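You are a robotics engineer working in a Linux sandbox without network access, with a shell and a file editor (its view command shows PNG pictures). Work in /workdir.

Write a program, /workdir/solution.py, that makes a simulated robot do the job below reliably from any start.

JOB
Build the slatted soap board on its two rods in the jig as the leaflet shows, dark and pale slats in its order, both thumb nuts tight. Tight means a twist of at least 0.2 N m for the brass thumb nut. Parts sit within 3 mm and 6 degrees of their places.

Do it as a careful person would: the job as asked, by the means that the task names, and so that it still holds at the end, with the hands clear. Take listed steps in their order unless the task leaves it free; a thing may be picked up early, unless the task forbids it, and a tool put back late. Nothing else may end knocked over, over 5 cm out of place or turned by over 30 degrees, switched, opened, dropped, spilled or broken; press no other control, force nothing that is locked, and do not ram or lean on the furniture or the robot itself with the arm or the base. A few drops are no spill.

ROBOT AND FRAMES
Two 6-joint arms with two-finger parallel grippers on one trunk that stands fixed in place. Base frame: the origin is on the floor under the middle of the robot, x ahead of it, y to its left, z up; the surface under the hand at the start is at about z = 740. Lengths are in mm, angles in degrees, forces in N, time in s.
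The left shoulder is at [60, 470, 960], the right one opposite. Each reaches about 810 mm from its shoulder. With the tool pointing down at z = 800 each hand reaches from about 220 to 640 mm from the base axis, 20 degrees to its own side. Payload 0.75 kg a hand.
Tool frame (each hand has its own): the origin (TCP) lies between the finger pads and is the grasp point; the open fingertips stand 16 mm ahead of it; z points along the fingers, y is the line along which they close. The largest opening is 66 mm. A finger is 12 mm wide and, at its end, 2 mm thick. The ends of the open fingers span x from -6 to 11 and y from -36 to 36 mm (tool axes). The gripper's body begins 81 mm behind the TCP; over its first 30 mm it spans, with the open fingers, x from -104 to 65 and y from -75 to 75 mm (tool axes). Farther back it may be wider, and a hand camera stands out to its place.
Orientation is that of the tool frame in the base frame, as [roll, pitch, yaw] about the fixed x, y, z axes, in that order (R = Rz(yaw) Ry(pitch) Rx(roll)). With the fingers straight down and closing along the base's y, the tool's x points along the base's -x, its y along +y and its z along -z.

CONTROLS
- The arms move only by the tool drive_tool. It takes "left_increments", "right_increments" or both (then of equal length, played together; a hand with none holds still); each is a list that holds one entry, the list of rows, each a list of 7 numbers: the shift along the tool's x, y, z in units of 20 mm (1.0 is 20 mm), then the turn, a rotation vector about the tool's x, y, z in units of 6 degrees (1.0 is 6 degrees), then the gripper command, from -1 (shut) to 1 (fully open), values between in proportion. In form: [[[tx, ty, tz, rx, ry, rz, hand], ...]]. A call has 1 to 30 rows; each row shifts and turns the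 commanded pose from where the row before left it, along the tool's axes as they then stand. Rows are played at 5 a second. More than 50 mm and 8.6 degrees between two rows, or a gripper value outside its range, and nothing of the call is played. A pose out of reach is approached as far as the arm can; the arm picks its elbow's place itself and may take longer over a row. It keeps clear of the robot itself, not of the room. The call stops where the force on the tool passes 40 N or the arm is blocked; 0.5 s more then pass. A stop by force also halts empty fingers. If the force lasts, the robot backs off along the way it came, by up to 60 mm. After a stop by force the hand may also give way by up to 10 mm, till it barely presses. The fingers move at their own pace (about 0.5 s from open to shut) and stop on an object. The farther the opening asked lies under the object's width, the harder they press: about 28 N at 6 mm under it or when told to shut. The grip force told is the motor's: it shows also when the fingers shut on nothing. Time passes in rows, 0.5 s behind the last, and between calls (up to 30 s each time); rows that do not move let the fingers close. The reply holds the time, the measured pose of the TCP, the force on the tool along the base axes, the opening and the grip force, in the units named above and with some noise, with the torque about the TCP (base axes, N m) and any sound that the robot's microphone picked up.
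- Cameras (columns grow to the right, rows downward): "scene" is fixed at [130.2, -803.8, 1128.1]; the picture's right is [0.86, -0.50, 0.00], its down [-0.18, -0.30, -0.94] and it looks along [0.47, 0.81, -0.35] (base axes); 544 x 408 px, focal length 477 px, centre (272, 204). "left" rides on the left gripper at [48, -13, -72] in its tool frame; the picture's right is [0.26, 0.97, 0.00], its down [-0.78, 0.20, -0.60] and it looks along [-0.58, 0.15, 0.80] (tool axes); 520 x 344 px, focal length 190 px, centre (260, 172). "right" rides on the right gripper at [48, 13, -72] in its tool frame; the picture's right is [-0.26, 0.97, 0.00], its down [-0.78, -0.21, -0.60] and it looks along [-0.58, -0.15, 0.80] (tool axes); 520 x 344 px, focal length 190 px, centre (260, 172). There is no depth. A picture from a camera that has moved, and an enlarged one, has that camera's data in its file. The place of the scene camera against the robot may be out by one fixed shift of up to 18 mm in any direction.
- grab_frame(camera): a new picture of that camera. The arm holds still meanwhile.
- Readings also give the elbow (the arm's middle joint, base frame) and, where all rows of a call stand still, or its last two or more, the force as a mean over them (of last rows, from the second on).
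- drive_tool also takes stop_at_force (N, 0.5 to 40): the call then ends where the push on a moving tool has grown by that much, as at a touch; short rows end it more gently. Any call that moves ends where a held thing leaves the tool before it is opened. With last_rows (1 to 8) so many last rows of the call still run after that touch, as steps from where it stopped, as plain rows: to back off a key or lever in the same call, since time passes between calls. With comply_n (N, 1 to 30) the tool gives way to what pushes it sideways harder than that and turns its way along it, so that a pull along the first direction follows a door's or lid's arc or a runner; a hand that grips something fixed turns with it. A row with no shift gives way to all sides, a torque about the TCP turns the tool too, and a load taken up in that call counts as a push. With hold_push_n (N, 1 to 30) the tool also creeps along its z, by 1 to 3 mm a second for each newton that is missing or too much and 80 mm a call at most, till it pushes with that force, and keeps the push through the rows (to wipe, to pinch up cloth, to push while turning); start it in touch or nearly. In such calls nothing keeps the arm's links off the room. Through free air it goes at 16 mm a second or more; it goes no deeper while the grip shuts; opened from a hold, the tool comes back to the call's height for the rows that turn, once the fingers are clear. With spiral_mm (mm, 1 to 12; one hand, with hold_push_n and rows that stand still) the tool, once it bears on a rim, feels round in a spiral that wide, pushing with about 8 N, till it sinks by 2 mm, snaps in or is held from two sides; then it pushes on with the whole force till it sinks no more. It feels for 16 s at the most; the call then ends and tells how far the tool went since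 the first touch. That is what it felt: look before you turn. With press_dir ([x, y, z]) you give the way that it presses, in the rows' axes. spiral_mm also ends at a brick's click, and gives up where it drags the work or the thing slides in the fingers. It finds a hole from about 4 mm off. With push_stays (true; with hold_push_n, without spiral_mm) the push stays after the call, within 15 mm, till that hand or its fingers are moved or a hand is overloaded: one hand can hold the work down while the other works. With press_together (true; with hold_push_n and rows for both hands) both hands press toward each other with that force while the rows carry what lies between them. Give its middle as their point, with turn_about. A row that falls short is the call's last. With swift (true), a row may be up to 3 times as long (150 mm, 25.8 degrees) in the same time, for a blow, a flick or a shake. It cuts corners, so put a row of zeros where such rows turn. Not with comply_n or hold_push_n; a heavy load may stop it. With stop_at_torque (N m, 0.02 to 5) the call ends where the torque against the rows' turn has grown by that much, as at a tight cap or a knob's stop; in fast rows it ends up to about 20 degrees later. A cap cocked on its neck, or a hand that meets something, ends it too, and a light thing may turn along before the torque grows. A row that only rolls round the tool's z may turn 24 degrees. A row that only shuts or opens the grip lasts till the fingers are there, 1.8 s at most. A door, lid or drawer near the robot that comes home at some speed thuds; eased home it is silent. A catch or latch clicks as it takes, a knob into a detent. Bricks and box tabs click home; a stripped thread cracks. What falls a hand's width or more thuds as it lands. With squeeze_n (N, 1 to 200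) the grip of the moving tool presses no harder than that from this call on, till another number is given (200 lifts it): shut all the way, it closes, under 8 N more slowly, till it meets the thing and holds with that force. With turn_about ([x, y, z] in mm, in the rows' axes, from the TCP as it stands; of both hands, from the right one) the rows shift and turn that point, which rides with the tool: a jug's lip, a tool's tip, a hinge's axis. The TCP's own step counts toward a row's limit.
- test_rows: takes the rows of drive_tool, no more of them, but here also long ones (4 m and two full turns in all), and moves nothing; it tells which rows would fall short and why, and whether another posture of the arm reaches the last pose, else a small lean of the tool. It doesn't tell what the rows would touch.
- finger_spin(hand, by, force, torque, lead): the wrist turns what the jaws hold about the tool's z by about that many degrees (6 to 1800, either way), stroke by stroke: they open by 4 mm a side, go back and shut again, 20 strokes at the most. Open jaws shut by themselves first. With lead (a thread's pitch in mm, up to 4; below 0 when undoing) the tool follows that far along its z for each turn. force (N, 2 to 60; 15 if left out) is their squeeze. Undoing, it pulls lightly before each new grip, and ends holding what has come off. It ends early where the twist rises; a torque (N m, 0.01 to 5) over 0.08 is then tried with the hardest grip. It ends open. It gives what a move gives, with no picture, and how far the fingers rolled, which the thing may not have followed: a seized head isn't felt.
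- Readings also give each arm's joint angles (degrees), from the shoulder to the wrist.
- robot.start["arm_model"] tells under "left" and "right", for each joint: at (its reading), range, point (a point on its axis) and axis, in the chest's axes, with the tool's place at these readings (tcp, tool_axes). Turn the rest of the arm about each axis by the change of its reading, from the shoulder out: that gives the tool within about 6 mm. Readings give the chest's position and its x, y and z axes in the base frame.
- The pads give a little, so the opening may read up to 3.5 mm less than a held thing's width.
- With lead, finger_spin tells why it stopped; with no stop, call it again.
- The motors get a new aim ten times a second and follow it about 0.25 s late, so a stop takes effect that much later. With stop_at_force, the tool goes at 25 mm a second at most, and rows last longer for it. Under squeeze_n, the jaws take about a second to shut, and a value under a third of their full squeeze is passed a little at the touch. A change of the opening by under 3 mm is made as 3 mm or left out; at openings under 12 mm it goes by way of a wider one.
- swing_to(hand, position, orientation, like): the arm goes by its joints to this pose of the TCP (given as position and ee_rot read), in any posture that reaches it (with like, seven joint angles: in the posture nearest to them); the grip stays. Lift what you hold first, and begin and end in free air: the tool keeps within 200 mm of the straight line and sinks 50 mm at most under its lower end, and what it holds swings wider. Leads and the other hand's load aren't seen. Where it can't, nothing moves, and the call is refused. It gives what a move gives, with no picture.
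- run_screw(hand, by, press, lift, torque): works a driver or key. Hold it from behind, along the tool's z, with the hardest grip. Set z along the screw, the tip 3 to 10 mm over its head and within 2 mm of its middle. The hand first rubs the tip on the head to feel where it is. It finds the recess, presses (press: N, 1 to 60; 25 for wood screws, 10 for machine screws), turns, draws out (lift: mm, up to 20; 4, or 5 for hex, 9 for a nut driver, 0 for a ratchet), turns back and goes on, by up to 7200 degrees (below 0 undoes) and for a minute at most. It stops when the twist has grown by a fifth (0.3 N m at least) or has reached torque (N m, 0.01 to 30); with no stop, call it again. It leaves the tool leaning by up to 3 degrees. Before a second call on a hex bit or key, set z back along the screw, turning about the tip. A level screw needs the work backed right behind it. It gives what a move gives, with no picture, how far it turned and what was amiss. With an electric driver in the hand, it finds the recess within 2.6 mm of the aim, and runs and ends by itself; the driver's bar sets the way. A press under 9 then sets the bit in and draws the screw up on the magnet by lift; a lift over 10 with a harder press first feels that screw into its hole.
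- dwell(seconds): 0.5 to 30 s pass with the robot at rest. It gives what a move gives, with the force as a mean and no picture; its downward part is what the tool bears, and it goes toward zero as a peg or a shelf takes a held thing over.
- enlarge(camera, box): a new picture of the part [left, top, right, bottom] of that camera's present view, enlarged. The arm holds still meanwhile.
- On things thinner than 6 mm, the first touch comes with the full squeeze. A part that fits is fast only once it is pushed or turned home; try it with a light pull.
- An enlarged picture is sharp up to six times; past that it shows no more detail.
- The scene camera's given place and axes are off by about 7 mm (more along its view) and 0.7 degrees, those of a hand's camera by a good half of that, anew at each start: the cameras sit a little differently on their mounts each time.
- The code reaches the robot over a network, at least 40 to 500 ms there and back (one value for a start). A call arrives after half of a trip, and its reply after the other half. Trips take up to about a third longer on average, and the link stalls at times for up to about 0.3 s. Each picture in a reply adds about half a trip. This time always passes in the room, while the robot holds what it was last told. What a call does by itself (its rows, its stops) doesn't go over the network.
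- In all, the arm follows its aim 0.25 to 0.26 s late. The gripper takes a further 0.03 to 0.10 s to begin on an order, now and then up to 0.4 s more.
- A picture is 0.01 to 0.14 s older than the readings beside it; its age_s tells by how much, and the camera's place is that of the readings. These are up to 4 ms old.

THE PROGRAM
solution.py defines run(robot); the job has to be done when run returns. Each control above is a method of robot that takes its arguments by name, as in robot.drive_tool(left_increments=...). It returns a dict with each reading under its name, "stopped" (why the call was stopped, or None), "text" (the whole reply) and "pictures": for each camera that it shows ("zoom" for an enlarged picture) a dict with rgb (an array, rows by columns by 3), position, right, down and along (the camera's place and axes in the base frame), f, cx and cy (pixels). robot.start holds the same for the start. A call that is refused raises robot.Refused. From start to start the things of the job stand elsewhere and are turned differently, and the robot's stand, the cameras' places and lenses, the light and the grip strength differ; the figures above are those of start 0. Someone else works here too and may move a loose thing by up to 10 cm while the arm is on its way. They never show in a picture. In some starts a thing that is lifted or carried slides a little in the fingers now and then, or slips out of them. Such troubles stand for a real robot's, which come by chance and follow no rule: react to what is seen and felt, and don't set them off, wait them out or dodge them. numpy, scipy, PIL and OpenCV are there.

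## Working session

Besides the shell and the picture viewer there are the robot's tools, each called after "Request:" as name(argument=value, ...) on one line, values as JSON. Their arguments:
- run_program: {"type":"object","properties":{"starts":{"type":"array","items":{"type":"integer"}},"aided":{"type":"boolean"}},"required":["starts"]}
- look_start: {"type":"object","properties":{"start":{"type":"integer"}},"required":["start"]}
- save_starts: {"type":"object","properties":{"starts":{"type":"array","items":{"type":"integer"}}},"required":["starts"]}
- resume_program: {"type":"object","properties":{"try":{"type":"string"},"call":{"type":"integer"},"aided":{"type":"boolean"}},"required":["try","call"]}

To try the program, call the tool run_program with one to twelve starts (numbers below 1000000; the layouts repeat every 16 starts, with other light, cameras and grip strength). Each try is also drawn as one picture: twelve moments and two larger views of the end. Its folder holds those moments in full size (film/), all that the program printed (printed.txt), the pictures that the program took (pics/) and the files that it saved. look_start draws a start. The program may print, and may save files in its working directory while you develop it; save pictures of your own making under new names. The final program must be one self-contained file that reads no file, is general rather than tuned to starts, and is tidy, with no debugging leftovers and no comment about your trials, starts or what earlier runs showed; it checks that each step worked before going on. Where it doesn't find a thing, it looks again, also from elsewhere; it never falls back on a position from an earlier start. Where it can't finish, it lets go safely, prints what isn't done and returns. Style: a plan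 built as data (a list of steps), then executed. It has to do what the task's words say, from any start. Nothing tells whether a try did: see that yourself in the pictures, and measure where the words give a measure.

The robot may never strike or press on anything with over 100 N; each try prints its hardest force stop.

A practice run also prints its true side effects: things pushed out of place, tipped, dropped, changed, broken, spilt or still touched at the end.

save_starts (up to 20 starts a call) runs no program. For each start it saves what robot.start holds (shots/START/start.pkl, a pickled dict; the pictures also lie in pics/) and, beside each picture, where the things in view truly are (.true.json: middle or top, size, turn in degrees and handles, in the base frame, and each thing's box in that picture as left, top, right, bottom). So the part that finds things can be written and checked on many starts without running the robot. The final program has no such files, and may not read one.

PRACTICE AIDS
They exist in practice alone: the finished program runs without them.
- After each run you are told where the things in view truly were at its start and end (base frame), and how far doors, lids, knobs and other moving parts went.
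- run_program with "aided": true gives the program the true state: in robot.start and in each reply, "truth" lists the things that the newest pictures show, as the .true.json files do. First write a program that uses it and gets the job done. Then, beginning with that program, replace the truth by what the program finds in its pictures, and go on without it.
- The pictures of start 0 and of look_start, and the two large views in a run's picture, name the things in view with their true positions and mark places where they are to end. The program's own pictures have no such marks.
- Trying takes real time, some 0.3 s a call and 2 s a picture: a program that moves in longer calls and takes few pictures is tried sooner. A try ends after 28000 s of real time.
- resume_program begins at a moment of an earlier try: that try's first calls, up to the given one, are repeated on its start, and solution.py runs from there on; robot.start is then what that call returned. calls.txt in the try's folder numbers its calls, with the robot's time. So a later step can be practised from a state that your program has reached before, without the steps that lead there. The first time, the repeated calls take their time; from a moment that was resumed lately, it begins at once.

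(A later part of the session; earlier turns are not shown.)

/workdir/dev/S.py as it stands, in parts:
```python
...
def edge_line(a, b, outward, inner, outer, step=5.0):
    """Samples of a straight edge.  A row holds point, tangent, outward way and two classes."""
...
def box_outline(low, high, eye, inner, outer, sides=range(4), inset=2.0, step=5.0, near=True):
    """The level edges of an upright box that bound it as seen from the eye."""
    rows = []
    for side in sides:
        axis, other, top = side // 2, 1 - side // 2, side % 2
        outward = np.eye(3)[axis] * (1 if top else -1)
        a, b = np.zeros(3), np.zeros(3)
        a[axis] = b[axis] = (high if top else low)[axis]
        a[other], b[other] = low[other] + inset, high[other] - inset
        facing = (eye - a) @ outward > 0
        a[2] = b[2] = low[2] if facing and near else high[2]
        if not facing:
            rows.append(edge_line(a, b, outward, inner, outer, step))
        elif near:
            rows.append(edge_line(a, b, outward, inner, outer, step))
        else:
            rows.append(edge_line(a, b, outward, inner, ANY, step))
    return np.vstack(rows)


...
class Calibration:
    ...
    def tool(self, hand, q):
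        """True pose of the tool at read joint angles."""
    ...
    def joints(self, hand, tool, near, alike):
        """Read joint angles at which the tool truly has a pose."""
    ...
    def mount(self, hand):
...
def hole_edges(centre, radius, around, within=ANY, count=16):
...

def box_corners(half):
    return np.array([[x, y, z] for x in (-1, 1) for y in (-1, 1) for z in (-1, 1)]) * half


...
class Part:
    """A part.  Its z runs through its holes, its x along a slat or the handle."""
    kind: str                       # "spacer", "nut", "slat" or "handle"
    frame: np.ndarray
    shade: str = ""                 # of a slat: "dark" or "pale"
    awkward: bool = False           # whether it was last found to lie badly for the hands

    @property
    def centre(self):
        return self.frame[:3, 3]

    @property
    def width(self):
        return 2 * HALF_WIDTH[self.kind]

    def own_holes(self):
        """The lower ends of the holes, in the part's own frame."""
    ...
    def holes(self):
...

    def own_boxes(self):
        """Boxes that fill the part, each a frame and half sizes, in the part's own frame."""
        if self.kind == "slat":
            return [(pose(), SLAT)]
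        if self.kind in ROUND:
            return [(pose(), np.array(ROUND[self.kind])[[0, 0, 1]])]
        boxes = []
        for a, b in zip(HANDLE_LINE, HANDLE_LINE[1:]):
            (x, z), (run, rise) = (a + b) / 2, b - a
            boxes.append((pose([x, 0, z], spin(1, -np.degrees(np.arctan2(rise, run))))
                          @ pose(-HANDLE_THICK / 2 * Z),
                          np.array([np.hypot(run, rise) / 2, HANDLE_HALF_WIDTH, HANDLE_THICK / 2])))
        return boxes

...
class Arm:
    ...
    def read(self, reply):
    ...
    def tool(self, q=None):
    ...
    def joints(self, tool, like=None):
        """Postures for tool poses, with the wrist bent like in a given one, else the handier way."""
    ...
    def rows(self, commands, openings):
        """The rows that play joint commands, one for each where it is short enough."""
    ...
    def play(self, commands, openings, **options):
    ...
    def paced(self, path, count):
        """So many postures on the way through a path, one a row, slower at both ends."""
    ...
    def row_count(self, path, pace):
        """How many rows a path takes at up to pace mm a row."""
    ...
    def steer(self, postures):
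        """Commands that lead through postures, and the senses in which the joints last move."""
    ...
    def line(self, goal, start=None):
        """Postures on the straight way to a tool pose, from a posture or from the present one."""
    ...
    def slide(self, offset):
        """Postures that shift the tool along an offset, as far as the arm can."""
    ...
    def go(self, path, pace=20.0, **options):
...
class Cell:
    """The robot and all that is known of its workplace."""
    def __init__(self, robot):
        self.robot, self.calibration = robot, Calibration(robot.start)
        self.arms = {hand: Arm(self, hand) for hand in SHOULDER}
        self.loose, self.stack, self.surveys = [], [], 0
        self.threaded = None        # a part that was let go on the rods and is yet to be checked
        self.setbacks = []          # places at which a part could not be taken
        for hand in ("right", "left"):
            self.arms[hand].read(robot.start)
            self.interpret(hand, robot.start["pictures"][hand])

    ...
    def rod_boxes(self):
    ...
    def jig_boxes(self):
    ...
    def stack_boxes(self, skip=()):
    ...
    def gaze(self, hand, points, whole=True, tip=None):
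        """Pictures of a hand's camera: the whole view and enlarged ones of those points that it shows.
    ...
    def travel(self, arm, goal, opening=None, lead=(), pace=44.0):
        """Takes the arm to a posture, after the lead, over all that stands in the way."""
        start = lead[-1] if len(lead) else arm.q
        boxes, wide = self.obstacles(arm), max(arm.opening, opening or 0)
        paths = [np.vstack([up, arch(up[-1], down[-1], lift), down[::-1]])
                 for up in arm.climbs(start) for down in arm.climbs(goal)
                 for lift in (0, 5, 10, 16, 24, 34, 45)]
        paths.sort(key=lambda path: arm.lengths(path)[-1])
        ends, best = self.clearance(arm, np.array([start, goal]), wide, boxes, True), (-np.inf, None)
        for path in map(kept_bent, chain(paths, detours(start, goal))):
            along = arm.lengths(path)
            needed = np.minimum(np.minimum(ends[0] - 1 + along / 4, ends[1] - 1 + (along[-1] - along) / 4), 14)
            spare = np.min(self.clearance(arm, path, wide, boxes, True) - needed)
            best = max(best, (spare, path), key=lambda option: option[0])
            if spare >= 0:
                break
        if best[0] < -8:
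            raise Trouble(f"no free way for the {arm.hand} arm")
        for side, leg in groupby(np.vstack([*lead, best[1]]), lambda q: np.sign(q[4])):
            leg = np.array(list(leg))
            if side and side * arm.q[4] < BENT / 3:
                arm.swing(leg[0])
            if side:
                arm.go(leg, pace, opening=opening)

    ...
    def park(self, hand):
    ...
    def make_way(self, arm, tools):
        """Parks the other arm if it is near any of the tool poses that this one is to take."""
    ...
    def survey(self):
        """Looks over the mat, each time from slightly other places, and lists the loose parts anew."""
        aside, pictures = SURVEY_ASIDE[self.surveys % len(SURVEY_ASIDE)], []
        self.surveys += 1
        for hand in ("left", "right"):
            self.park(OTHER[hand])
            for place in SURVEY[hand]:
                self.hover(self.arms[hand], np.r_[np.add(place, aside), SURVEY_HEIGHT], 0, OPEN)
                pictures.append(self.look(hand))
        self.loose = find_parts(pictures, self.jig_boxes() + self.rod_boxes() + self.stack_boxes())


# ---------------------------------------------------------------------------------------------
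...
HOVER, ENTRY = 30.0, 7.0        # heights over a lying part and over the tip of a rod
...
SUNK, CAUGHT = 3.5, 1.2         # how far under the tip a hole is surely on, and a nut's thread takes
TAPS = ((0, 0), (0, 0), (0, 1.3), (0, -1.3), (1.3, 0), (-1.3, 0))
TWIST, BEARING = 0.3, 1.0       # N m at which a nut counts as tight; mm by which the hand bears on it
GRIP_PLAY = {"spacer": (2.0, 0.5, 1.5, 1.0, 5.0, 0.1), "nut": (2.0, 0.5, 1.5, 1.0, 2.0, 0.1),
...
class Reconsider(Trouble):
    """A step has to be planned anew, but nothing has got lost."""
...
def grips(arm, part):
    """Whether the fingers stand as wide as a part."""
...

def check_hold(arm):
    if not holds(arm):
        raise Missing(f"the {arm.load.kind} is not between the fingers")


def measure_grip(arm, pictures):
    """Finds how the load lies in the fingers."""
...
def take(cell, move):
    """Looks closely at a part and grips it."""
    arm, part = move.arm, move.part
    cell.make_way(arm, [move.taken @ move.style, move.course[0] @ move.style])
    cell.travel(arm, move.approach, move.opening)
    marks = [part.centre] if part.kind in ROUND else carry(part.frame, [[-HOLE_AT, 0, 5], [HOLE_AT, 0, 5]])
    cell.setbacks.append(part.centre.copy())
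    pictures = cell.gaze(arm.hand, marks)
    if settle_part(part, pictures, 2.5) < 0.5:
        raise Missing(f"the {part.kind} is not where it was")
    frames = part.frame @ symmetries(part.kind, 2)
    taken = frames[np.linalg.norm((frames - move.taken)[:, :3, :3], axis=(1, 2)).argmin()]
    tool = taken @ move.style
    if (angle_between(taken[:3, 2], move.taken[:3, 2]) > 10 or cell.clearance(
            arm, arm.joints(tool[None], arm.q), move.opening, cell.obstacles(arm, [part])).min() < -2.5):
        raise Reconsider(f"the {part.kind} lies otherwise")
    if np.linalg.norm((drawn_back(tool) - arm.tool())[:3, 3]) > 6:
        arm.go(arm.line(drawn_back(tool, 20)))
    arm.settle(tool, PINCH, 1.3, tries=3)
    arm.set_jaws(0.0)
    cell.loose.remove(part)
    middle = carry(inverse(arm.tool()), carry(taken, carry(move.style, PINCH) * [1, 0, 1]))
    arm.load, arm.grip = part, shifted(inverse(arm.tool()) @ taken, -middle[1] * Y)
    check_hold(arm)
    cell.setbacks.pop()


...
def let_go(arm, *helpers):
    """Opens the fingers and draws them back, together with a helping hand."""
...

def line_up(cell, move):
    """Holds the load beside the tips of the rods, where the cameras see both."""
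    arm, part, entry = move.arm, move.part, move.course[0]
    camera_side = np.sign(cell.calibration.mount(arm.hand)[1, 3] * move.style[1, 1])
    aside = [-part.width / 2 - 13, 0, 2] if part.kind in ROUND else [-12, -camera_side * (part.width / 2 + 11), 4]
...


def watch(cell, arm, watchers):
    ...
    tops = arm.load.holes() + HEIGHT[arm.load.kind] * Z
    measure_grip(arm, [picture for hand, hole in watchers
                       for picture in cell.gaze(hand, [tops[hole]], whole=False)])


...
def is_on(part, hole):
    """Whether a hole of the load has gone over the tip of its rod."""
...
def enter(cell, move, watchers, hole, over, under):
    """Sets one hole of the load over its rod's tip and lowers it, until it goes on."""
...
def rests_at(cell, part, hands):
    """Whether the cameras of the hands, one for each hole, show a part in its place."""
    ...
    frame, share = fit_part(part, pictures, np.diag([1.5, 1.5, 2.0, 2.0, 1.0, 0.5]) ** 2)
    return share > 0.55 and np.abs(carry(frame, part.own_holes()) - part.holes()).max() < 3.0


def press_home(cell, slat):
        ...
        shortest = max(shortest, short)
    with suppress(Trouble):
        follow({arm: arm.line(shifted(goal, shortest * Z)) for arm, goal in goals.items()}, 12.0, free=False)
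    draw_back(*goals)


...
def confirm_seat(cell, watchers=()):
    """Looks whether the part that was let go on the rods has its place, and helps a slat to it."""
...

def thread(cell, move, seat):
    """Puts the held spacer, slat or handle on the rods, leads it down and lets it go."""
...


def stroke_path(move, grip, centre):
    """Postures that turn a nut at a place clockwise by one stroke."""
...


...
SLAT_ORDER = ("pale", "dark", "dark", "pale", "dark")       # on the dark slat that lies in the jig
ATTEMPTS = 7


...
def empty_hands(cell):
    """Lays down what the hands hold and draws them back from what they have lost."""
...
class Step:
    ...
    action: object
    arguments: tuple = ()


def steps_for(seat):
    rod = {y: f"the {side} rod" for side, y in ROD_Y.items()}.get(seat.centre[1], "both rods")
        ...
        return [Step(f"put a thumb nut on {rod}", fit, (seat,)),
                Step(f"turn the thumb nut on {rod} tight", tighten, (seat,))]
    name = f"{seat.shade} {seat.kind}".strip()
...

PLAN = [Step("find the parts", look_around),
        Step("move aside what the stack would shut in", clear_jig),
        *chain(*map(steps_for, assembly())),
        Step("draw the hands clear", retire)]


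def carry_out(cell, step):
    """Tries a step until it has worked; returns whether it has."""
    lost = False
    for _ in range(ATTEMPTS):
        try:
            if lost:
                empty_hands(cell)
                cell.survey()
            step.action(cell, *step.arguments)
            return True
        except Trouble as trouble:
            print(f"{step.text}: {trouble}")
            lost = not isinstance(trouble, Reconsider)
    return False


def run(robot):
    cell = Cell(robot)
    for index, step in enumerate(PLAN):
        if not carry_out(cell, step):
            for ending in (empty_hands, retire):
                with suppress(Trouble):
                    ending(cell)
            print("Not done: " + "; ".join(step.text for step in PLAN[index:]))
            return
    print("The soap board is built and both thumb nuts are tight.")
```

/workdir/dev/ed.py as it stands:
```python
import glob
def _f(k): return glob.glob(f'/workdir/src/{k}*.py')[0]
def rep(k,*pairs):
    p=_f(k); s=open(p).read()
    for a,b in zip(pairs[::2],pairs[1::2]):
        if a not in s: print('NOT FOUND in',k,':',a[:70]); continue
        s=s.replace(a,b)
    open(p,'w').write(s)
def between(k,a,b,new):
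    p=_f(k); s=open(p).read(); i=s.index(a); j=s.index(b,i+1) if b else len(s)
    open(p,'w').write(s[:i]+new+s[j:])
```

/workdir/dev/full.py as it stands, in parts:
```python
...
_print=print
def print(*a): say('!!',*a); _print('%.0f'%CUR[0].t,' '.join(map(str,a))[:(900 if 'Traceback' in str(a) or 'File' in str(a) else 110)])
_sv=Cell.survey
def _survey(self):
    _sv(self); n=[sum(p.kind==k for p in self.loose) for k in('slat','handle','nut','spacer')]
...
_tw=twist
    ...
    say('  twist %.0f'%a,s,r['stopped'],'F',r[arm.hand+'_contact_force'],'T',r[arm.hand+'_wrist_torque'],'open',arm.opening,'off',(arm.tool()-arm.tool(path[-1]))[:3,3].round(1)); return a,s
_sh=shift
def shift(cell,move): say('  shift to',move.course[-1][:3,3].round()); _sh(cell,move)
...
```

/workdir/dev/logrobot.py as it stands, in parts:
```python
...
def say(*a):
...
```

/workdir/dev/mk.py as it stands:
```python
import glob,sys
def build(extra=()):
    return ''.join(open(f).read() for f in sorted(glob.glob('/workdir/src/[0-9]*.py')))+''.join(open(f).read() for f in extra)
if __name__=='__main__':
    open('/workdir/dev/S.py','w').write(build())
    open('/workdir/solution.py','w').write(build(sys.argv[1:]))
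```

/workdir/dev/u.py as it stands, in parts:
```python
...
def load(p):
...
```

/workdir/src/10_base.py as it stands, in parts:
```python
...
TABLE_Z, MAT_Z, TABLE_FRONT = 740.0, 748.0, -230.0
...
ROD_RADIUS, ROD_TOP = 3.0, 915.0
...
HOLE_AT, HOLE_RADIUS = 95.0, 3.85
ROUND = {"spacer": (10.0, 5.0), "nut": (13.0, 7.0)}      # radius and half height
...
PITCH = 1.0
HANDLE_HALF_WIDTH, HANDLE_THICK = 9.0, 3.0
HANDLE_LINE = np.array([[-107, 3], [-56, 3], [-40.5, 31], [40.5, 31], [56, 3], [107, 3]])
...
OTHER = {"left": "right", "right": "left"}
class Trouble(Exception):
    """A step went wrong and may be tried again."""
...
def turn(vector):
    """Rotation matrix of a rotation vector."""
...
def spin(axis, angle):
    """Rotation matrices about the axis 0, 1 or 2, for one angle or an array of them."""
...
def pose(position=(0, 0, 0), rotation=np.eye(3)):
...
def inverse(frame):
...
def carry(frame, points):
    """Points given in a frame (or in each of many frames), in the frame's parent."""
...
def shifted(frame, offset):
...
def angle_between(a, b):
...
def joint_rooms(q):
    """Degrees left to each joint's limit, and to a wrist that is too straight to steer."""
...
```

View /workdir/dev/m.png

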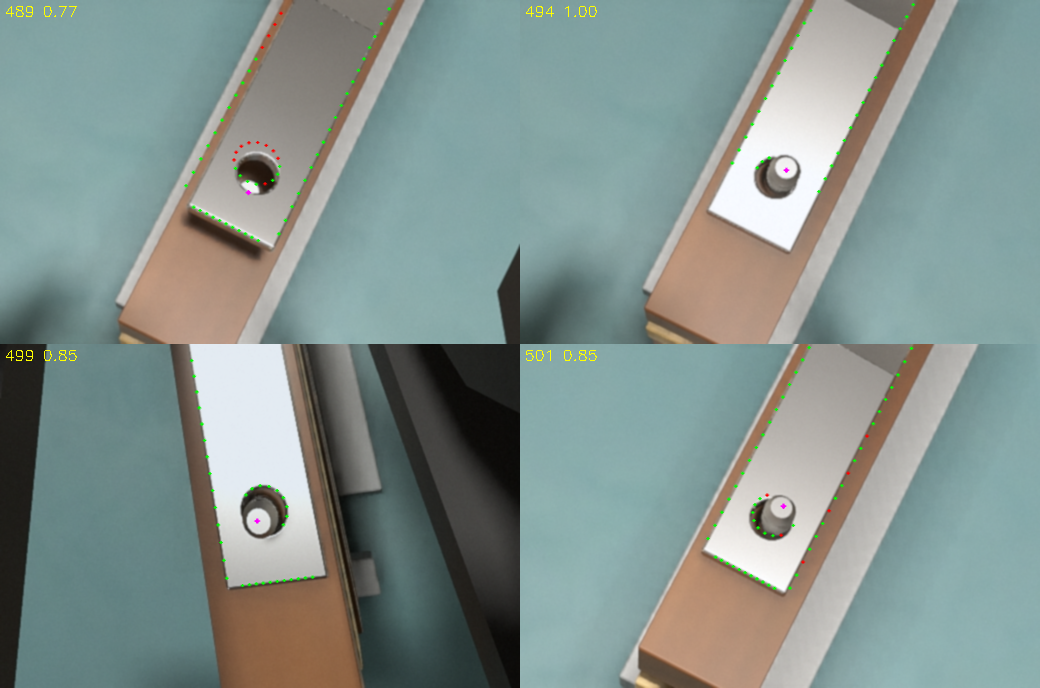

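```bash
cd /workdir/dev; cat > e1.py <<'E'
from ed import *
between('40',"        rows = []\n        for side in (-1, 1):\n            y, foot","    def own_boxes","""        return handle_edges(eye)

""")
rep('40',"def box_corners(half):",'''def handle_edges(eye):
    """Outline of the handle, its holes and, seen from above its middle, the ends of its bar."""
    rows, (foot, low), (bar, high) = [], HANDLE_LINE[-1], HANDLE_LINE[3]
    for side in (-1, 1):
        y, sink = side * HANDLE_HALF_WIDTH, HANDLE_THICK * (side * eye[1] > HANDLE_HALF_WIDTH)
        rows += [edge_line([a[0], y, a[1] - sink], [b[0], y, b[1] - sink], side * Y, GREY, ANY, 3.0)
                 for a, b in zip(HANDLE_LINE, HANDLE_LINE[1:])]
        ends = [(foot, low - HANDLE_THICK * (side * eye[0] > foot))] + [(bar, high)] * int(abs(eye[0]) < 35)
        rows += [edge_line([side * x, -7, z], [side * x, 7, z], side * X, GREY, ANY, 1.2) for x, z in ends]
        rows.append(hole_edges([side * HOLE_AT, 0, HANDLE_THICK], HOLE_RADIUS + 0.3, GREY))
    return np.vstack(rows)


def box_corners(half):''')
E
python3 e1.py; python3 mk.py logrobot.py full.py;  for s in 0 3 5 8; do python3 rf.py 020_start$s handle | cut -c1-200 | sed 's/old.*new/new/'; echo; done; python3 sv.py 2>&1 | cut -c1-200 | tail -30
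```

```text
460 settle prior [[-67.4, -19.4, -167.0], [-146.0, -36.4, -167.0]] new 0.00 [[-67.4, -19.4, -167.0], [-146.0, -36.4, -167.0]]
479 settle prior [[-98.6, -114.3, -167.0], [-168.5, 62.3, -167.0]] new 0.94 [[-98.5, -114.2, -166.9], [-168.9, 62.3, -166.7]]
491 measur prior [[-20.8, -12.2, 11.2], [-20.2, -12.2, 10.8]] new 0.81 [[-19.6, -13.0, 11.2], [-19.8, -13.0, 11.2]]
495 measur prior [[-0.1, -0.4, -8.5], [1.2, -0.7, 3.2]] new 0.95 [[-0.1, -1.0, -8.1], [1.7, -1.3, 1.8]]
501 measur prior [[0.7, -2.0, -7.5], [0.3, -2.0, -9.1]] new 0.99 [[0.5, -1.0, -8.5], [0.2, -1.0, -8.5]]
508 rests_ prior [[-0.0, 0.0, -9.0], [0.0, 0.0, -9.0]] new 0.91 [[0.9, -0.5, -9.2], [0.4, -0.5, -9.9]]

408 settle prior [[-120.1, -0.3, -167.0], [-119.7, -0.3, -167.0]] new 0.89 [[-120.0, 0.2, -166.7], [-120.0, 0.2, -166.4]]
418 measur prior [[-19.5, -14.0, 12.1], [-18.7, -14.0, 11.1]] new 0.90 [[-19.8, -14.6, 10.3], [-19.9, -14.6, 8.3]]
423 measur prior [[-0.7, 1.3, -4.7], [-0.2, 0.8, 8.2]] new 0.85 [[-6.5, -1.5, -9.7], [2.3, -2.0, -0.2]]
428 measur prior [[-0.9, 1.6, -4.9], [-2.2, 1.2, 6.9]] new 0.94 [[-3.4, -0.8, -9.0], [-1.7, -0.9, -3.1]]
432 measur prior [[-2.5, 0.8, -6.6], [-2.6, 0.5, 5.4]] new 1.00 [[-2.6, -2.9, 2.0], [-2.8, -3.1, -6.4]]
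436 measur prior [[1.0, 1.7, -4.8], [0.8, 1.3, 7.8]] new 0.98 [[0.3, -0.4, 1.8], [1.3, -0.4, 0.5]]
440 measur prior [[-0.2, 1.8, -5.5], [-0.1, 1.5, 6.3]] new 0.98 [[-0.3, -0.3, 0.7], [-0.7, -0.3, -0.6]]
444 measur prior [[0.4, -0.1, -5.7], [0.4, -0.5, 6.8]] new 0.98 [[0.1, -2.5, 0.6], [0.5, -2.5, 0.0]]

467 settle prior [[-123.5, 21.3, -167.0], [-112.5, 21.0, -167.0]] new 0.96 [[-123.7, 21.3, -167.2], [-112.8, 21.0, -167.1]]
478 measur prior [[-20.5, -14.1, 12.0], [-20.7, -14.1, 11.7]] new 0.83 [[-20.1, -14.2, 12.0], [-20.2, -14.2, 12.9]]
483 measur prior [[-1.9, 0.5, -7.7], [-2.1, 0.1, 3.8]] new 0.89 [[-1.3, -1.0, -7.6], [-1.7, -1.2, 1.4]]
489 measur prior [[0.4, -0.6, -7.5], [0.5, -0.9, 3.4]] new 0.99 [[-1.3, -1.2, -5.4], [0.9, -1.3, 0.6]]
494 measur prior [[-2.1, 0.7, -6.6], [-2.3, 0.3, 5.3]] new 0.91 [[-3.0, -1.9, -2.6], [-2.5, -1.9, -4.0]]
499 measur prior [[1.0, -0.8, -6.9], [0.8, -1.1, 4.3]] new 0.93 [[0.5, -0.7, -6.5], [1.1, -1.2, 7.3]]
505 measur prior [[1.6, -1.5, -5.1], [2.4, -1.6, -6.3]] new 0.92 [[0.7, -1.0, -8.7], [2.1, -1.0, -6.7]]
512 rests_ prior [[-0.0, 0.0, -9.0], [0.0, 0.0, -9.0]] new 0.94 [[0.6, 0.2, -8.9], [1.0, 0.2, -9.1]]

445 settle prior [[-120.0, 0.0, -167.0], [-119.9, 0.0, -167.0]] new 0.84 [[-120.1, -0.5, -167.1], [-120.4, -0.5, -166.5]]
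455 measur prior [[-20.2, -13.2, 10.6], [-19.4, -13.2, 11.2]] new 0.85 [[-20.6, -13.2, 10.5], [-20.2, -13.2, 11.2]]
460 measur prior [[-0.3, 0.6, -7.2], [-0.2, 0.1, 5.4]] new 0.88 [[-0.1, -0.3, -8.2], [-0.0, -0.6, 2.5]]
467 measur prior [[1.4, -1.2, -5.2], [2.7, -1.6, 6.7]] new 0.95 [[1.4, -0.2, -9.6], [2.7, -1.2, 9.7]]
474 measur prior [[-0.9, 2.4, -3.9], [-1.6, 2.0, 9.0]] new 0.87 [[0.9, 1.1, -1.4], [-1.0, 1.1, 0.6]]
478 measur prior [[1.4, 2.3, -4.8], [0.5, 1.9, 8.1]] new 0.94 [[1.5, -0.5, 0.7], [0.8, -0.5, 0.1]]
484 measur prior [[0.8, 1.7, -6.2], [0.4, 1.3, 6.1]] new 0.83 [[1.0, -1.5, 1.0], [-0.2, -1.6, -5.2]]
489 measur prior [[0.0, -1.3, -7.2], [0.1, -1.7, 4.7]] new 0.92 [[-0.6, -2.6, -5.8], [-0.1, -2.9, 3.1]]
494 measur prior [[0.6, -1.0, -8.2], [1.3, -1.0, -9.3]] new 1.00 [[0.6, -1.0, -5.4], [1.3, -1.1, -13.7]]
501 rests_ prior [[-0.0, 0.0, -9.0], [0.0, 0.0, -9.0]] new 0.86 [[0.6, 0.6, -12.4], [1.1, 0.5, -8.2]]

007_start0 0 [5, 1, 2, 10] 1.7s odd [] miss []
     ['sp [38, -82] 0.64']
007_start10 0 [5, 1, 2, 10] 2.3s odd [] miss []
     ['sp [-204, 448] 0.07', 'sp [-206, -364] 0.27', 'sp [-198, -330] 0.34', 'sp [-164, 448] 0.00', 'sp [-166, 430] 0.29', 'sp [-186, -360] 0.31']
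007_start11 0 [5, 1, 2, 10] 2.3s odd [] miss []
     ['nu [36, -314] 0.68', 'nu [-114, -236] 0.61', 'sp [110, -322] 0.67', 'sp [-206, 446] 0.41', 'sp [-200, -330] 0.37', 'sp [-206, -360] 0.29', 'sp [-180, 432] 0.41', 'sp [-190, -356] 0.09', 'sp [-4
007_start15 0 [5, 1, 2, 11] 2.0s odd [('spacer', [-203.0, -323.0, 745.0])] miss []
     ['sl [219, 39] 0.47', 'sp [-200, -328] 0.52', 'sp [-206, 444] 0.13']
007_start4 0 [5, 1, 2, 10] 1.9s odd [] miss []
     ['nu [-168, -34] 0.61', 'sp [-166, 422] 0.18', 'sp [-48, 262] 0.39']
007_start6 0 [5, 1, 2, 10] 2.3s odd [('spacer', [52.0, -79.0, 753.0]), ('spacer', [101.0, -104.0, 754.0])] miss []
     ['sp [-202, 450] 0.00', 'sp [-168, 430] 0.37', 'sp [-194, -322] 0.20']
007_start7 0 [5, 1, 2, 10] 2.2s odd [] miss []
     ['sp [-168, 428] 0.38', 'sp [-186, -108] 0.17']
007_start8 0 [5, 1, 2, 10] 2.4s odd [] miss []
     ['sl [215, 46] 0.34', 'sp [-202, 450] 0.00', 'sp [-134, -364] 0.42', 'sp [-172, 428] 0.36', 'sp [-124, -388] 0.15', 'sp [-50, 268] 0.14']
009_start0 0 [5, 1, 2, 10] 1.9s odd [] miss []
     []
009_start11 0 [5, 1, 2, 10] 2.5s odd [] miss []
     ['nu [36, -314] 0.68', 'nu [-114, -236] 0.62', 'sp [-206, 448] 0.44', 'sp [-200, -332] 0.36', 'sp [-206, -364] 0.20', 'sp [-178, 432] 0.28', 'sp [-186, -360] 0.09', 'sp [-54, 316] 0.28']
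009_start8 0 [5, 1, 2, 10] 2.1s odd [] miss []
     ['sp [-202, 450] 0.02', 'sp [-134, -364] 0.44', 'sp [-170, 426] 0.37', 'sp [-128, -388] 0.18']
016_start0 0 [5, 1, 2, 10] 1.7s odd [] miss []
     ['sp [38, -82] 0.67']
016_start5 0 [5, 1, 2, 10] 1.8s odd [] miss []
     ['nu [-182, -250] 0.67', 'sp [118, -324] 0.67', 'sp [-166, 424] 0.35']
016_start8 0 [5, 1, 2, 10] 2.4s odd [] miss []
     ['sl [215, 46] 0.34', 'sp [-184, 448] 0.08', 'sp [-206, 452] 0.18', 'sp [-134, -366] 0.42', 'sp [-170, 426] 0.37', 'sp [-126, -388] 0.18', 'sp [-48, 270] 0.17']
```

```bash
cd /workdir/dev; cat > e1.py <<'E'
from ed import *
rep('80',"TWIST, BEARING = 0.3, 1.0       # N m at which a nut counts as tight; mm by which the hand bears on it",
"""TIGHT, FIRM = 0.2, 0.1          # N m: the twist that the job asks for, and one that is more than friction
BEARING = 1.0                   # by which the hand bears down on a nut""")
rep('80',"""    pictures = cell.gaze(arm.hand, marks)
    if settle_part""","""    pictures, first_look = cell.gaze(arm.hand, marks), not part.inspected
    part.inspected = True
    if settle_part""",
"""        raise Reconsider(f"the {part.kind} lies otherwise")""","""        if first_look:
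            cell.setbacks.pop()
        raise Reconsider(f"the {part.kind} lies otherwise")""")
rep('40',"""    awkward: bool = False           # whether it was last found to lie badly for the hands
""","""    awkward: bool = False           # whether it was last found to lie badly for the hands
    inspected: bool = False         # whether it has been seen from close by
""")
between('80',"def line_up(","    check_hold(arm)\n    holes",'''def staging_posture(cell, move):
    """A posture that holds the load just beside the tips of the rods."""
    arm, part, entry = move.arm, move.part, move.course[0]
    side, gap = np.sign(cell.calibration.mount(arm.hand)[1, 3] * move.style[1, 1]), part.width / 2 + 12
    asides = ([[-gap - 1, 0, 2], [0, -side * gap, 2], [0, side * gap, 2], [gap, 0, 2]] if part.kind in ROUND else
              [[along, way * side * (gap - 1), 4] for way in (-1, 1) for along in (-12, -30)])
    rise = max(0.0, ROD_TOP + ENTRY - carry(entry, part.own_holes())[0, 2])
    for aside in asides + [[0, 0, 8]]:
        q = arm.joints(shifted(entry @ pose(aside), rise * Z) @ inverse(arm.grip), move.arrival)
        if joint_rooms(q).min() > -2:
            return q
    raise Trouble(f"the {arm.hand} arm does not reach the rods")


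def line_up(cell, move):
    """Holds the load where the cameras see both it and the rods; returns which hand sees which hole."""
    arm, part = move.arm, move.part
    lead = arm.slide(35 * Z) if part.centre[2] < MAT_Z + 30 else ()
    if part.kind not in ROUND:
        cell.park(OTHER[arm.hand])
    cell.travel(arm, staging_posture(cell, move), lead=lead)
''')
rep('80',"""    measure_grip(arm, [picture for hand, hole in watchers
                       for picture in cell.gaze(hand, [tops[hole]], whole=False)])""",
"""    measure_grip(arm, [picture for hand, hole in watchers for picture in cell.gaze(
        hand, [tops[hole]], whole=hand == arm.hand and arm.load.kind == "handle")])""")
rep('80',"""    return share > 0.55 and np.abs(carry(frame, part.own_holes()) - part.holes()).max() < 3.0""",
"""    play = [3.0, 3.0, 4.5 if part.kind == "handle" else 3.0]
    return share > 0.55 and np.all(np.abs(carry(frame, part.own_holes()) - part.holes()) < play)""")
between('80',"def thread(","    with suppress(Trouble):\n        if part.kind",'''def enter_both(cell, move, watchers):
    """Gets a slat or the handle over the tips aslant, one hole after the other."""
    first = watchers[0][1]
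    order = 1 - 2 * first
    for _ in range(3):
        enter(cell, move, watchers, first, [4.0, 16.0][::order], [-7.0, 5.0][::order])
        enter(cell, move, watchers, 1 - first, [-7.0, 5.0][::order], [-7.5, -8.5][::order])
        if is_on(move.part, first):
            return
    raise Trouble(f"the {move.part.kind} does not go on both rods")


def thread(cell, move, seat):
    """Puts the held spacer, slat or handle on the rods, leads it down and lets it go."""
    arm, part = move.arm, move.part
    watchers = line_up(cell, move)
    if part.kind in ROUND:
        enter(cell, move, watchers, 0, [4.0], [-8.0])
    else:
        enter_both(cell, move, watchers)
''')
between('80',"def stroke_path(",None,'''def stroke_angle(move):
    return angle_between(*move.course[[0, -1], :3, 0])


def stroke_path(move, grip, centre):
    """Postures that turn a nut at a place clockwise by one stroke."""
    turns = spin(2, np.linspace(0, -stroke_angle(move), 25)) @ move.course[0, :3, :3]
    path = move.arm.joints(pose(centre - BEARING * Z, turns) @ inverse(grip), move.arrival)
    if joint_rooms(path).min() < -7:
        raise Reconsider(f"the {move.arm.hand} arm cannot make the stroke")
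    return path


def twist(move, path, opening, stepwise=False):
    """Makes a stroke; returns the torque about the rod that the arm tells after its last row, or each."""
    arm, felt = move.arm, {}
    commands = np.array(arm.steer(arm.paced(path[1:], int(stroke_angle(move) / 8 + 1.8)))[0])
    for rows in np.array_split(np.arange(len(commands)), len(commands) if stepwise else 1):
        if arm.play(commands[rows], repeat(opening)):
            break
        reply, lever = arm.cell.reply, (arm.tool()[:3, 3] - move.part.centre) / 1000
        felt[rows[-1]] = (reply[arm.hand + "_wrist_torque"]
                          + np.cross(lever, reply[arm.hand + "_contact_force"]))[2]
    return felt


def stroke(move, opening, stepwise):
    """Opens the fingers, goes back, takes an opening and makes the next stroke about the nut."""
    arm = move.arm
    path = stroke_path(move, inverse(move.style), move.part.centre)
    back = path[np.abs(path - arm.q).max(1).argmin()::-1]
    back = arm.steer([arm.q, *arm.paced(back, arm.row_count(back, 44.0))])[0]
    stopped = arm.play(back[:1] + back + back[-1:] * 2, [move.opening] * (len(back) + 2) + [opening])
    if stopped or not (opening or grips(arm, move.part)):
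        raise Reconsider("the nut is not between the fingers")
    return twist(move, path, opening, stepwise)


def start_nut(cell, move):
    """Sets the held nut on its rod and gives it a first turn."""
    arm, nut = move.arm, move.part
    watchers = line_up(cell, move)
    enter(cell, move, watchers, 0, [4.0], [-4.0])
    caught = shifted(move.course[0], -CAUGHT * Z)
    with suppress(Trouble):
        twist(move, stroke_path(move, arm.grip, caught[:3, 3]), 0.0)
    cell.threaded = Part(nut.kind, caught)
    let_go(arm)
    confirm_seat(cell, watchers)


def run_down(move, seat):
    """Turns a nut, stroke by stroke, until it has stood firm in two of them and taken the full twist.

    A stroke with open fingers tells the share of the torque that is the arm's own friction.
    """
    nut, sink = move.part, PITCH * stroke_angle(move) / 360
    idle, firm = stroke(move, move.opening, True), 0
    for _ in range(int((nut.centre[2] - seat[2, 3] + 2 * PITCH) / sink)):
        stepwise = bool(firm) or nut.centre[2] < seat[2, 3] - CAUGHT
        felt = [torque - idle[row] for row, torque in stroke(move, 0.0, stepwise).items() if row in idle]
        firm = firm + 1 if not felt or np.mean(felt) > FIRM else 0
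        if firm >= 2 and len(felt) > 3 and max(felt) >= TIGHT:
            return max(felt)
        nut.centre[2] -= sink * (not firm)
    raise Reconsider("the nut does not take the twist")


def turn_tight(cell, move, seat):
    """Turns the nut on a rod down to its seat and tight."""
    arm, nut = move.arm, move.part
    cell.make_way(arm, move.course @ move.style)
    cell.travel(arm, move.approach, move.opening)
    if not rests_at(cell, nut, [(arm.hand, 0)]):
        raise Reconsider("the nut cannot be made out on its rod")
    try:
        arm.go(arm.line(pose(nut.centre, move.taken[:3, :3]) @ move.style))
        torque = run_down(move, seat)
    finally:
        let_go(arm)
    nut.frame = seat.copy()
    if not rests_at(cell, nut, [(arm.hand, 0)]):
        raise Reconsider("the nut has not come down to its place")
    print(f"The nut took a twist of about {torque:.2f} N m.")
''')
E
python3 e1.py; grep -n "CAUGHT" ../src/*
```

```text
../src/80_skills.py:6:SUNK, CAUGHT = 3.5, 1.2         # how far under the tip a hole is surely on, and a nut's thread takes
../src/80_skills.py:321:    caught = shifted(move.course[0], -CAUGHT * Z)
../src/80_skills.py:337:        stepwise = bool(firm) or nut.centre[2] < seat[2, 3] - CAUGHT
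```

```bash
cd /workdir/dev; cat > e1.py <<'E'
from ed import *
rep('80',"""    for _ in range(int((nut.centre[2] - seat[2, 3] + 2 * PITCH) / sink)):
        stepwise = bool(firm) or nut.centre[2] < seat[2, 3] - CAUGHT
        felt = [torque - idle[row] for row, torque in stroke(move, 0.0, stepwise).items() if row in idle]
""","""    needed = int((nut.centre[2] - seat[2, 3]) / sink) + 2
    for count in range(needed + 6):
        told = stroke(move, 0.0, stepwise=firm > 0 or count >= needed)
        felt = [told[row] - idle[row] for row in told if row in idle]
        nut.centre[2] = max(nut.centre[2] - sink, seat[2, 3])
""","""        nut.centre[2] -= sink * (not firm)
""","",
"idle, firm = stroke(move, move.opening, True), 0","idle, firm = stroke(move, move.opening, stepwise=True), 0",
'''print(f"The nut took a twist of about {torque:.2f} N m.")''','''print(f"A thumb nut has taken a twist of about {torque:.2f} N m.")''')
rep('60',"""        start = lead[-1] if len(lead) else arm.q
""","""        if not np.isfinite(goal).all():
            raise Trouble(f"the {arm.hand} arm does not reach that far")
        start = lead[-1] if len(lead) else arm.q
""")
rep('90',"ATTEMPTS = 7\n","",
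"""    arguments: tuple = ()
""","""    arguments: tuple = ()
    attempts: int = 7
    vital: bool = True              # whether the later steps depend on it
""",
"tighten, (seat,))]","tighten, (seat,), 3, False)]",
"""Step("move aside what the stack would shut in", clear_jig),""","""Step("move aside what the stack would shut in", clear_jig, (), 3, False),""",
"""Step("draw the hands clear", retire)]""","""Step("draw the hands clear", retire)]""")
between('90',"def carry_out(",None,'''def carry_out(cell, step):
    """Tries a step until it has worked; returns whether it has."""
    for _ in range(step.attempts):
        try:
            if cell.unsure:
                empty_hands(cell)
                cell.survey()
            step.action(cell, *step.arguments)
            return True
        except Exception as trouble:
            print(f"{step.text}: {trouble}")
            cell.unsure |= not isinstance(trouble, Reconsider)
    return False


def run(robot):
    cell, undone = Cell(robot), []
    for index, step in enumerate(PLAN):
        if carry_out(cell, step):
            continue
        if step.vital:
            undone += PLAN[index:-1]
            for ending in (empty_hands, retire):
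                with suppress(Exception):
                    ending(cell)
            break
        undone.append(step)
    print("Not done: " + "; ".join(step.text for step in undone) if undone else
          "The soap board is built and both thumb nuts are tight.")
''')
rep('60',"""        self.setbacks = []  ""","""        self.unsure = False         # whether things may lie otherwise than listed
        self.setbacks = []  """,
"""self.jig_boxes() + self.rod_boxes() + self.stack_boxes())
""","""self.jig_boxes() + self.rod_boxes() + self.stack_boxes())
        self.unsure = False
""")
E
python3 e1.py; cat dry.py
```

```text
import sys,importlib.util,os,time
from fake import *
sp=importlib.util.spec_from_file_location('sol','/workdir/solution.py'); m=importlib.util.module_from_spec(sp); sys.modules['sol']=m; sp.loader.exec_module(m)
import ov,tcal
def true_parts(n):
    off=np.r_[np.add([528,-100],tcal.SHIFT[n%16]),0]; out=[]
    for t in ov.truth(n):
        k={'slat s':'spacer','brass ':'nut','steel ':'handle'}.get(t['name'][:6],'slat'); c=t['centre']-off-[0,0,15*(k=='handle')]
        if k in ROUND: o=mat_border(c)[1]; Rm=spin(2,np.degrees(np.arctan2(o[1],o[0])))@spin(1,t['tilt'])
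        else: Rm=spin(2,t['yaw'])@spin(0,-t['tilt'])
        out.append(m.Part(k,pose(c,Rm),t['name'][:4] if k=='slat' else ''))
    return out
def with_nuts(n):
    P=true_parts(n); f=f'/workdir/runs/007_start{n%16}/log.pkl'
    P=[p for p in P if p.kind!='nut']
    if os.path.exists(f): return P+[m.Part(k,fr,sh) for k,sh,fr in pickle.load(open(f,'rb'))[1][0][1] if k=='nut']
    return P+[m.Part('nut',pose([x,y,755.])) for x,y in ((-20,-345),(70,-200))]
if __name__=='__main__':
  os.makedirs('/tmp/dry/%d'%os.getpid(),exist_ok=True); os.chdir('/tmp/dry/%d'%os.getpid()); tk=m.take; tw=m._tw; tt=m.turn_tight
  m.checkpoint=lambda *a:None
  ab=m.Calibration.absorb
  def absorb(self,picture,q,opening,landmarks,cover_up):
    if picture.rgb.std()>1 and picture.rgb[...,0].std()>1: return ab(self,picture,q,opening,landmarks,cover_up)
    picture.tool=self.tool(picture.hand,q); picture.camera=picture.tool@self.mount(picture.hand); picture.q,picture.counts=q,None
  v0=m.Cell.view
  def view(self,hand): p=v0(self,hand); p.n=0; return p
  m.Calibration.absorb=absorb; m.find_tip=lambda *a:None
  for n in map(int,sys.argv[1:]):
    F=Fake(n); P=with_nuts(n); N=[0]; m.LOG.clear(); t0=time.time()
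    def take(c,mv): F.width=mv.part.width-1; tk(c,mv)
    def twist(arm,path):
        N[0]+=1; return tw(arm,path)[0],N[0]>4
    def turn_tight(*a): N[0]=0; tt(*a)
    m._tw=twist; m.turn_tight=turn_tight
    m.Cell.view=view; m.take=take; m.find_parts=lambda *a:P; m._sp=lambda *a:1.; m._fp=lambda p,*a,**k:(p.frame,1.); m.run(F)
    os.rename('log.txt',f'../log{n}.txt'); print('start',n,'t',F.t,'cpu',time.time()-t0)
    for l in m.LOG:
        if 'strokes' in l or 'lead_down' in l or 'led' in l or 'swing' in l or 'shift' in l or ('take' in l and not ' tilt 38 ' in l and ' spacer' in l): print('   ',l)
```

```bash
cd /workdir/dev; python3 - <<'E'
s=open('full.py').read()
i=s.index('def twist(arm,path):'); j=s.index('_sh=shift')
s=s[:i]+'''def twist(move,path,opening,stepwise=False):
    f=_tw(move,path,opening,stepwise); arm=move.arm; r=arm.cell.reply
    say('  twist',opening,[int(100*v) for v in f.values()],r['stopped'] or '','open',arm.opening,'off',(arm.tool()-arm.tool(path[-1]))[:3,3].round(1)); return f
'''+s[j:]
s=s.replace("def print(*a): say('!!',*a);","def print(*a):\n    if sys.exc_info()[0] and not isinstance(sys.exc_info()[1],Trouble): say(traceback.format_exc()[-1500:])\n    say('!!',*a);")
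open('full.py','w').write(s)
s=open('dry.py').read()
s=s.replace('''    def twist(arm,path):
        N[0]+=1; return tw(arm,path)[0],N[0]>4''','''    def twist(*a):
        N[0]+=1; return {k:.3*(N[0]>4) for k in tw(*a)}''').replace("or 'swing' in l ","or '!!' in l ").replace("or 'led' in l ","")
open('dry.py','w').write(s)
E
cat fake.py | head -60; python3 mk.py logrobot.py full.py; (python3 dry.py 0 1 2 3 4 5 6 7 > /tmp/d1.txt 2>&1 &  python3 dry.py 8 9 10 11 12 13 14 15 > /tmp/d2.txt 2>&1; wait); cat /tmp/d1.txt /tmp/d2.txt | grep -v "^[0-9]* \(A thumb\|The soap\)" | grep -v "A thumb\|The soap" | cut -c1-150
```

```text
"""kinematic stand-in robot for dry runs: no physics, pictures are blank"""
import numpy as np,pickle
from S import *
class Fake:
    class Refused(Exception): pass
    def __init__(s,n):
        s.start=pickle.load(open(f'/workdir/shots/{n}/start.pkl','rb')); s.q={h:read_joints(h,s.start) for h in SHOULDER}; s.cmd={h:forward(h,s.q[h]) for h in s.q}; s.op={h:66. for h in s.q}; s.t=0
        s.lens={h:inverse(s.cmd[h])@Picture(s.start['pictures'][h]).told for h in s.q}; s.block=None
    def held(s,h): return s.width
    width=0
    def reply(s):
        r={'stopped':None,'time_s':round(s.t,1),'text':''}
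        for h,q in s.q.items():
            T=forward(h,q); r[h+'_position']=T[:3,3]; r[h+'_ee_rot']=Rotation.from_matrix(T[:3,:3]).as_euler('xyz',degrees=True); r[h+'_opening']=s.op[h]; r[h+'_contact_force']=[0,0,0]; r[h+'_wrist_torque']=[0,0,0]; r[h+'_joint angles']=np.insert(q*JOINT_SIGN[h],2,0)
        return r
    def step(s,h):
        c=backward(h,s.cmd[h],s.q[h]); assert np.isfinite(c).all(),'unreachable'
        mid=c+Arm.SAG*gravity_torque(h,c); F=Arm.FRICTION+Arm.LOADED*np.abs(gravity_torque(h,c)); s.q[h]=np.clip(s.q[h],mid-F,mid+F)
    def swing_to(s,hand,position,orientation,like):
        s.cmd[hand]=pose(position,Rotation.from_euler('xyz',orientation,degrees=True).as_matrix()); s.step(hand); s.t+=1.5; return s.reply()
    def drive_tool(s,**k):
        for h in s.q:
            for r in k.get(h+'_increments',[[]])[0]:
                r=np.array(r); s.cmd[h]=s.cmd[h]@pose(r[:3]*20,turn(r[3:6]*6)); s.step(h); s.t+=.2; s.op[h]=max((r[6]+1)*33,s.held(h))
        s.t+=.8; return s.reply()
    def grab_frame(s,camera):
        if camera=='scene': return {'pictures':{},'stopped':None}
        C=forward(camera,s.q[camera])@s.lens[camera]; d=dict(s.start['pictures'][camera]); s.t+=.5
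        d.update(rgb=np.full_like(d['rgb'],128),position=C[:3,3],right=C[:3,0],down=C[:3,1],along=C[:3,2]); return {'pictures':{camera:d,'zoom':d},'stopped':None}
    def enlarge(s,camera,box): return s.grab_frame(camera)
start 0 t 890.6000000000313 cpu 14.616559267044067
    41 #21 take spacer right [ 38. -83. 753.] tilt -2 cost 8.9
    58 #28   shift to [-160.  105.  755.]
    736 #437   strokes right 60 tilt 38
    839 #495   strokes right 40 tilt 46
start 1 t 944.6000000000352 cpu 16.08827805519104
    41 #21 take spacer right [ 40.  -7. 753.] tilt -6 cost 4.0
    56 #28   shift to [-85. 130. 757.]
    569 #327 take spacer right [-47. -38. 753.] tilt 34 cost 0.3
    611 #350 take spacer right [-154.  -13.  753.] tilt -38 cost 1.8
    628 #357   shift to [-85. 130. 757.]
    782 #462   strokes right 70 tilt 34
    874 #519   strokes left 50 tilt 46
263 put a dark slat on both rods at 813 mm: an arm was stopped: it did not follow its rows
start 2 t 938.7000000000364 cpu 15.256128787994385
    41 #21 take spacer right [ 74. -48. 753.] tilt -18 cost 3.1
    56 #28   shift to [-85. 130. 757.]
    263 #148 !! put a dark slat on both rods at 813 mm: an arm was stopped: it did not follow its rows
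    743 #447   strokes right 60 tilt 38
    822 #493   shift to [-85.  55. 759.]
    868 #520   strokes left 60 tilt 42
start 3 t 871.1000000000271 cpu 13.916976690292358
    259 #157 take spacer right [ 136. -215.  750.] tilt 50 cost 1.1
    295 #175 take spacer left [-161.  -15.  753.] tilt 22 cost 1.6
    685 #412   strokes right 70 tilt 34
    768 #460   shift to [-85.  55. 759.]
    814 #487   strokes left 50 tilt 42
start 4 t 902.1000000000324 cpu 15.147873640060425
    41 #21 take spacer right [ 41.  23. 753.] tilt -2 cost 4.9
    56 #28   shift to [ -85. -145.  758.]
    540 #327 take spacer right [ 136. -176.  750.] tilt 62 cost 3.5
    555 #333   shift to [-110.  155.  757.]
    736 #448   strokes right 80 tilt 30
    831 #505   strokes right 60 tilt 42
start 5 t 841.4000000000239 cpu 10.945086002349854
    149 #90 take spacer right [ 97. -22. 753.] tilt 42 cost 0.4
    679 #414   strokes right 70 tilt 34
    771 #471   strokes left 50 tilt 42
506 put a spacer on the right rod at 883 mm: no spacer is to be had
542 put a spacer on the right rod at 883 mm: no spacer is to be had
566 put a spacer on the right rod at 883 mm: no spacer is to be had
590 put a spacer on the right rod at 883 mm: no spacer is to be had
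614 put a spacer on the right rod at 883 mm: no spacer is to be had
639 put a spacer on the right rod at 883 mm: no spacer is to be had
663 put a spacer on the right rod at 883 mm: no spacer is to be had
667 Not done: put a spacer on the right rod at 883 mm; put a spacer on the left rod at 883 mm; put a dark slat on 
start 6 t 666.9000000000083 cpu 7.944786071777344
    73 #41 take spacer right [ -74. -197.  753.] tilt 46 cost 2.2
    184 #110 take spacer right [ 128. -219.  753.] tilt 46 cost 1.4
    287 #176 take spacer right [  35. -286.  753.] tilt 46 cost 1.0
    389 #242 take spacer right [ 138. -351.  749.] tilt 58 cost 2.8
    411 #251   shift to [-160.   30.  755.]
    506 #311 !! put a spacer on the right rod at 883 mm: no spacer is to be had
    542 #330 !! put a spacer on the right rod at 883 mm: no spacer is to be had
    566 #345 !! put a spacer on the right rod at 883 mm: no spacer is to be had
    590 #360 !! put a spacer on the right rod at 883 mm: no spacer is to be had
    614 #375 !! put a spacer on the right rod at 883 mm: no spacer is to be had
    639 #390 !! put a spacer on the right rod at 883 mm: no spacer is to be had
    663 #405 !! put a spacer on the right rod at 883 mm: no spacer is to be had
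    667 #406 !! Not done: put a spacer on the right rod at 883 mm; put a spacer on the left rod at 883 mm; put a dark slat on both rods at 897 mm; put
start 7 t 884.000000000031 cpu 12.245084524154663
    52 #26   shift to [-135.  105.  757.]
    168 #100 take spacer right [117. -76. 753.] tilt 30 cost 1.2
    401 #249 take spacer right [-202.  -87.  749.] tilt 42 cost 0.4
    490 #303 take spacer right [ 135. -354.  750.] tilt 46 cost 0.8
    524 #321 take spacer right [ 137. -153.  749.] tilt -66 cost 3.6
    541 #329   shift to [-135.   55.  757.]
    731 #444   strokes right 60 tilt 38
    833 #500   strokes right 40 tilt 46
start 8 t 921.3000000000359 cpu 17.407872676849365
    41 #21 take spacer right [ 71.  23. 753.] tilt -42 cost 2.7
    56 #28   shift to [-160.  130.  755.]
    66 #36 take spacer right [-58. -17. 753.] tilt 30 cost 0.4
    75 #41   shift to [-160.   30.  755.]
    107 #65 take spacer right [  88. -122.  753.] tilt 42 cost 0.7
    774 #459   strokes right 60 tilt 42
    869 #516   strokes left 30 tilt 50
start 9 t 936.2000000000355 cpu 19.15750217437744
    41 #21 take spacer right [ 54.  53. 753.] tilt -26 cost 5.4
    61 #29   shift to [ -60. -145.  755.]
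    561 #327 take spacer right [136. -80. 750.] tilt -66 cost 4.0
    580 #335   shift to [-85. 130. 757.]
    736 #440   strokes right 70 tilt 34
    820 #488   shift to [-85.  55. 759.]
    865 #515   strokes left 60 tilt 38
start 10 t 926.2000000000354 cpu 16.268973350524902
    40 #21 take spacer left [ 45.   4. 753.] tilt -46 cost 5.1
    58 #28   shift to [-85. 130. 755.]
    308 #179 take spacer left [-85. 130. 755.] tilt 42 cost 0.4
    346 #200 take spacer right [  77. -269.  753.] tilt 42 cost 0.3
    465 #270 take spacer right [-149. -232.  753.] tilt 42 cost 0.3
    580 #338 take spacer right [ 141. -286.  748.] tilt 42 cost 0.5
    753 #440   strokes right 60 tilt 38
    828 #484   shift to [-85.   5. 759.]
    865 #510   strokes left 60 tilt 38
start 11 t 935.0000000000346 cpu 17.536940336227417
    41 #21 take spacer right [ 42. -71. 753.] tilt -6 cost 12.8
    60 #29   shift to [-85.  55. 757.]
    230 #125 take spacer left [-85.  55. 757.] tilt 50 cost 1.1
    320 #178 take spacer right [-202.  -27.  749.] tilt 54 cost 3.1
    351 #195 take spacer right [-123. -294.  753.] tilt 42 cost 0.5
    476 #268 take spacer right [-175. -265.  753.] tilt 42 cost 0.4
    605 #342 take spacer right [  42. -357.  753.] tilt 42 cost 0.4
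    759 #441   strokes right 60 tilt 38
    832 #485   shift to [-110.    5.  757.]
    874 #512   strokes left 60 tilt 38
start 12 t 903.5000000000305 cpu 13.628955125808716
    392 #230 take spacer right [ 135. -276.  750.] tilt 42 cost 1.1
    507 #298 take spacer right [-43.  -4. 753.] tilt 34 cost 0.3
    549 #321 take spacer right [  49. -183.  753.] tilt 30 cost 1.5
    693 #418   strokes right 70 tilt 38
    777 #466   shift to [-110.   55.  759.]
    833 #497   strokes left 60 tilt 42
start 13 t 927.9000000000345 cpu 19.12052273750305
    175 #106 take spacer right [-68.  22. 753.] tilt 46 cost 0.6
    502 #298 take spacer right [135. -29. 750.] tilt -70 cost 9.6
    522 #306   shift to [-85. 130. 757.]
    566 #332 take spacer right [ 135. -132.  750.] tilt -74 cost 4.6
    576 #337   shift to [-85. 130. 758.]
    732 #443   strokes right 60 tilt 34
    812 #489   shift to [-85.  55. 759.]
    857 #516   strokes left 60 tilt 42
start 14 t 939.1000000000342 cpu 16.85282874107361
    36 #19 take spacer left [ 89.  54. 753.] tilt -46 cost 2.8
    60 #28   shift to [-135. -145.  755.]
    233 #124 take spacer right [ 114. -173.  753.] tilt 42 cost 0.7
    344 #193 take spacer right [-159. -189.  753.] tilt 42 cost 0.4
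    472 #267 take spacer right [-199. -261.  749.] tilt 54 cost 1.9
    592 #337 take spacer right [ 135. -134.  750.] tilt 62 cost 4.7
    609 #345   shift to [-85. 130. 758.]
    762 #450   strokes right 60 tilt 38
    836 #494   shift to [-85.   5. 757.]
    878 #521   strokes left 60 tilt 38
start 15 t 903.1000000000325 cpu 14.781096696853638
    526 #314 take spacer right [141. -94. 749.] tilt 62 cost 6.8
    544 #322   shift to [-85. 130. 758.]
    718 #432   strokes right 70 tilt 34
    801 #479   shift to [-85.  55. 759.]
    846 #505   strokes left 50 tilt 42
```

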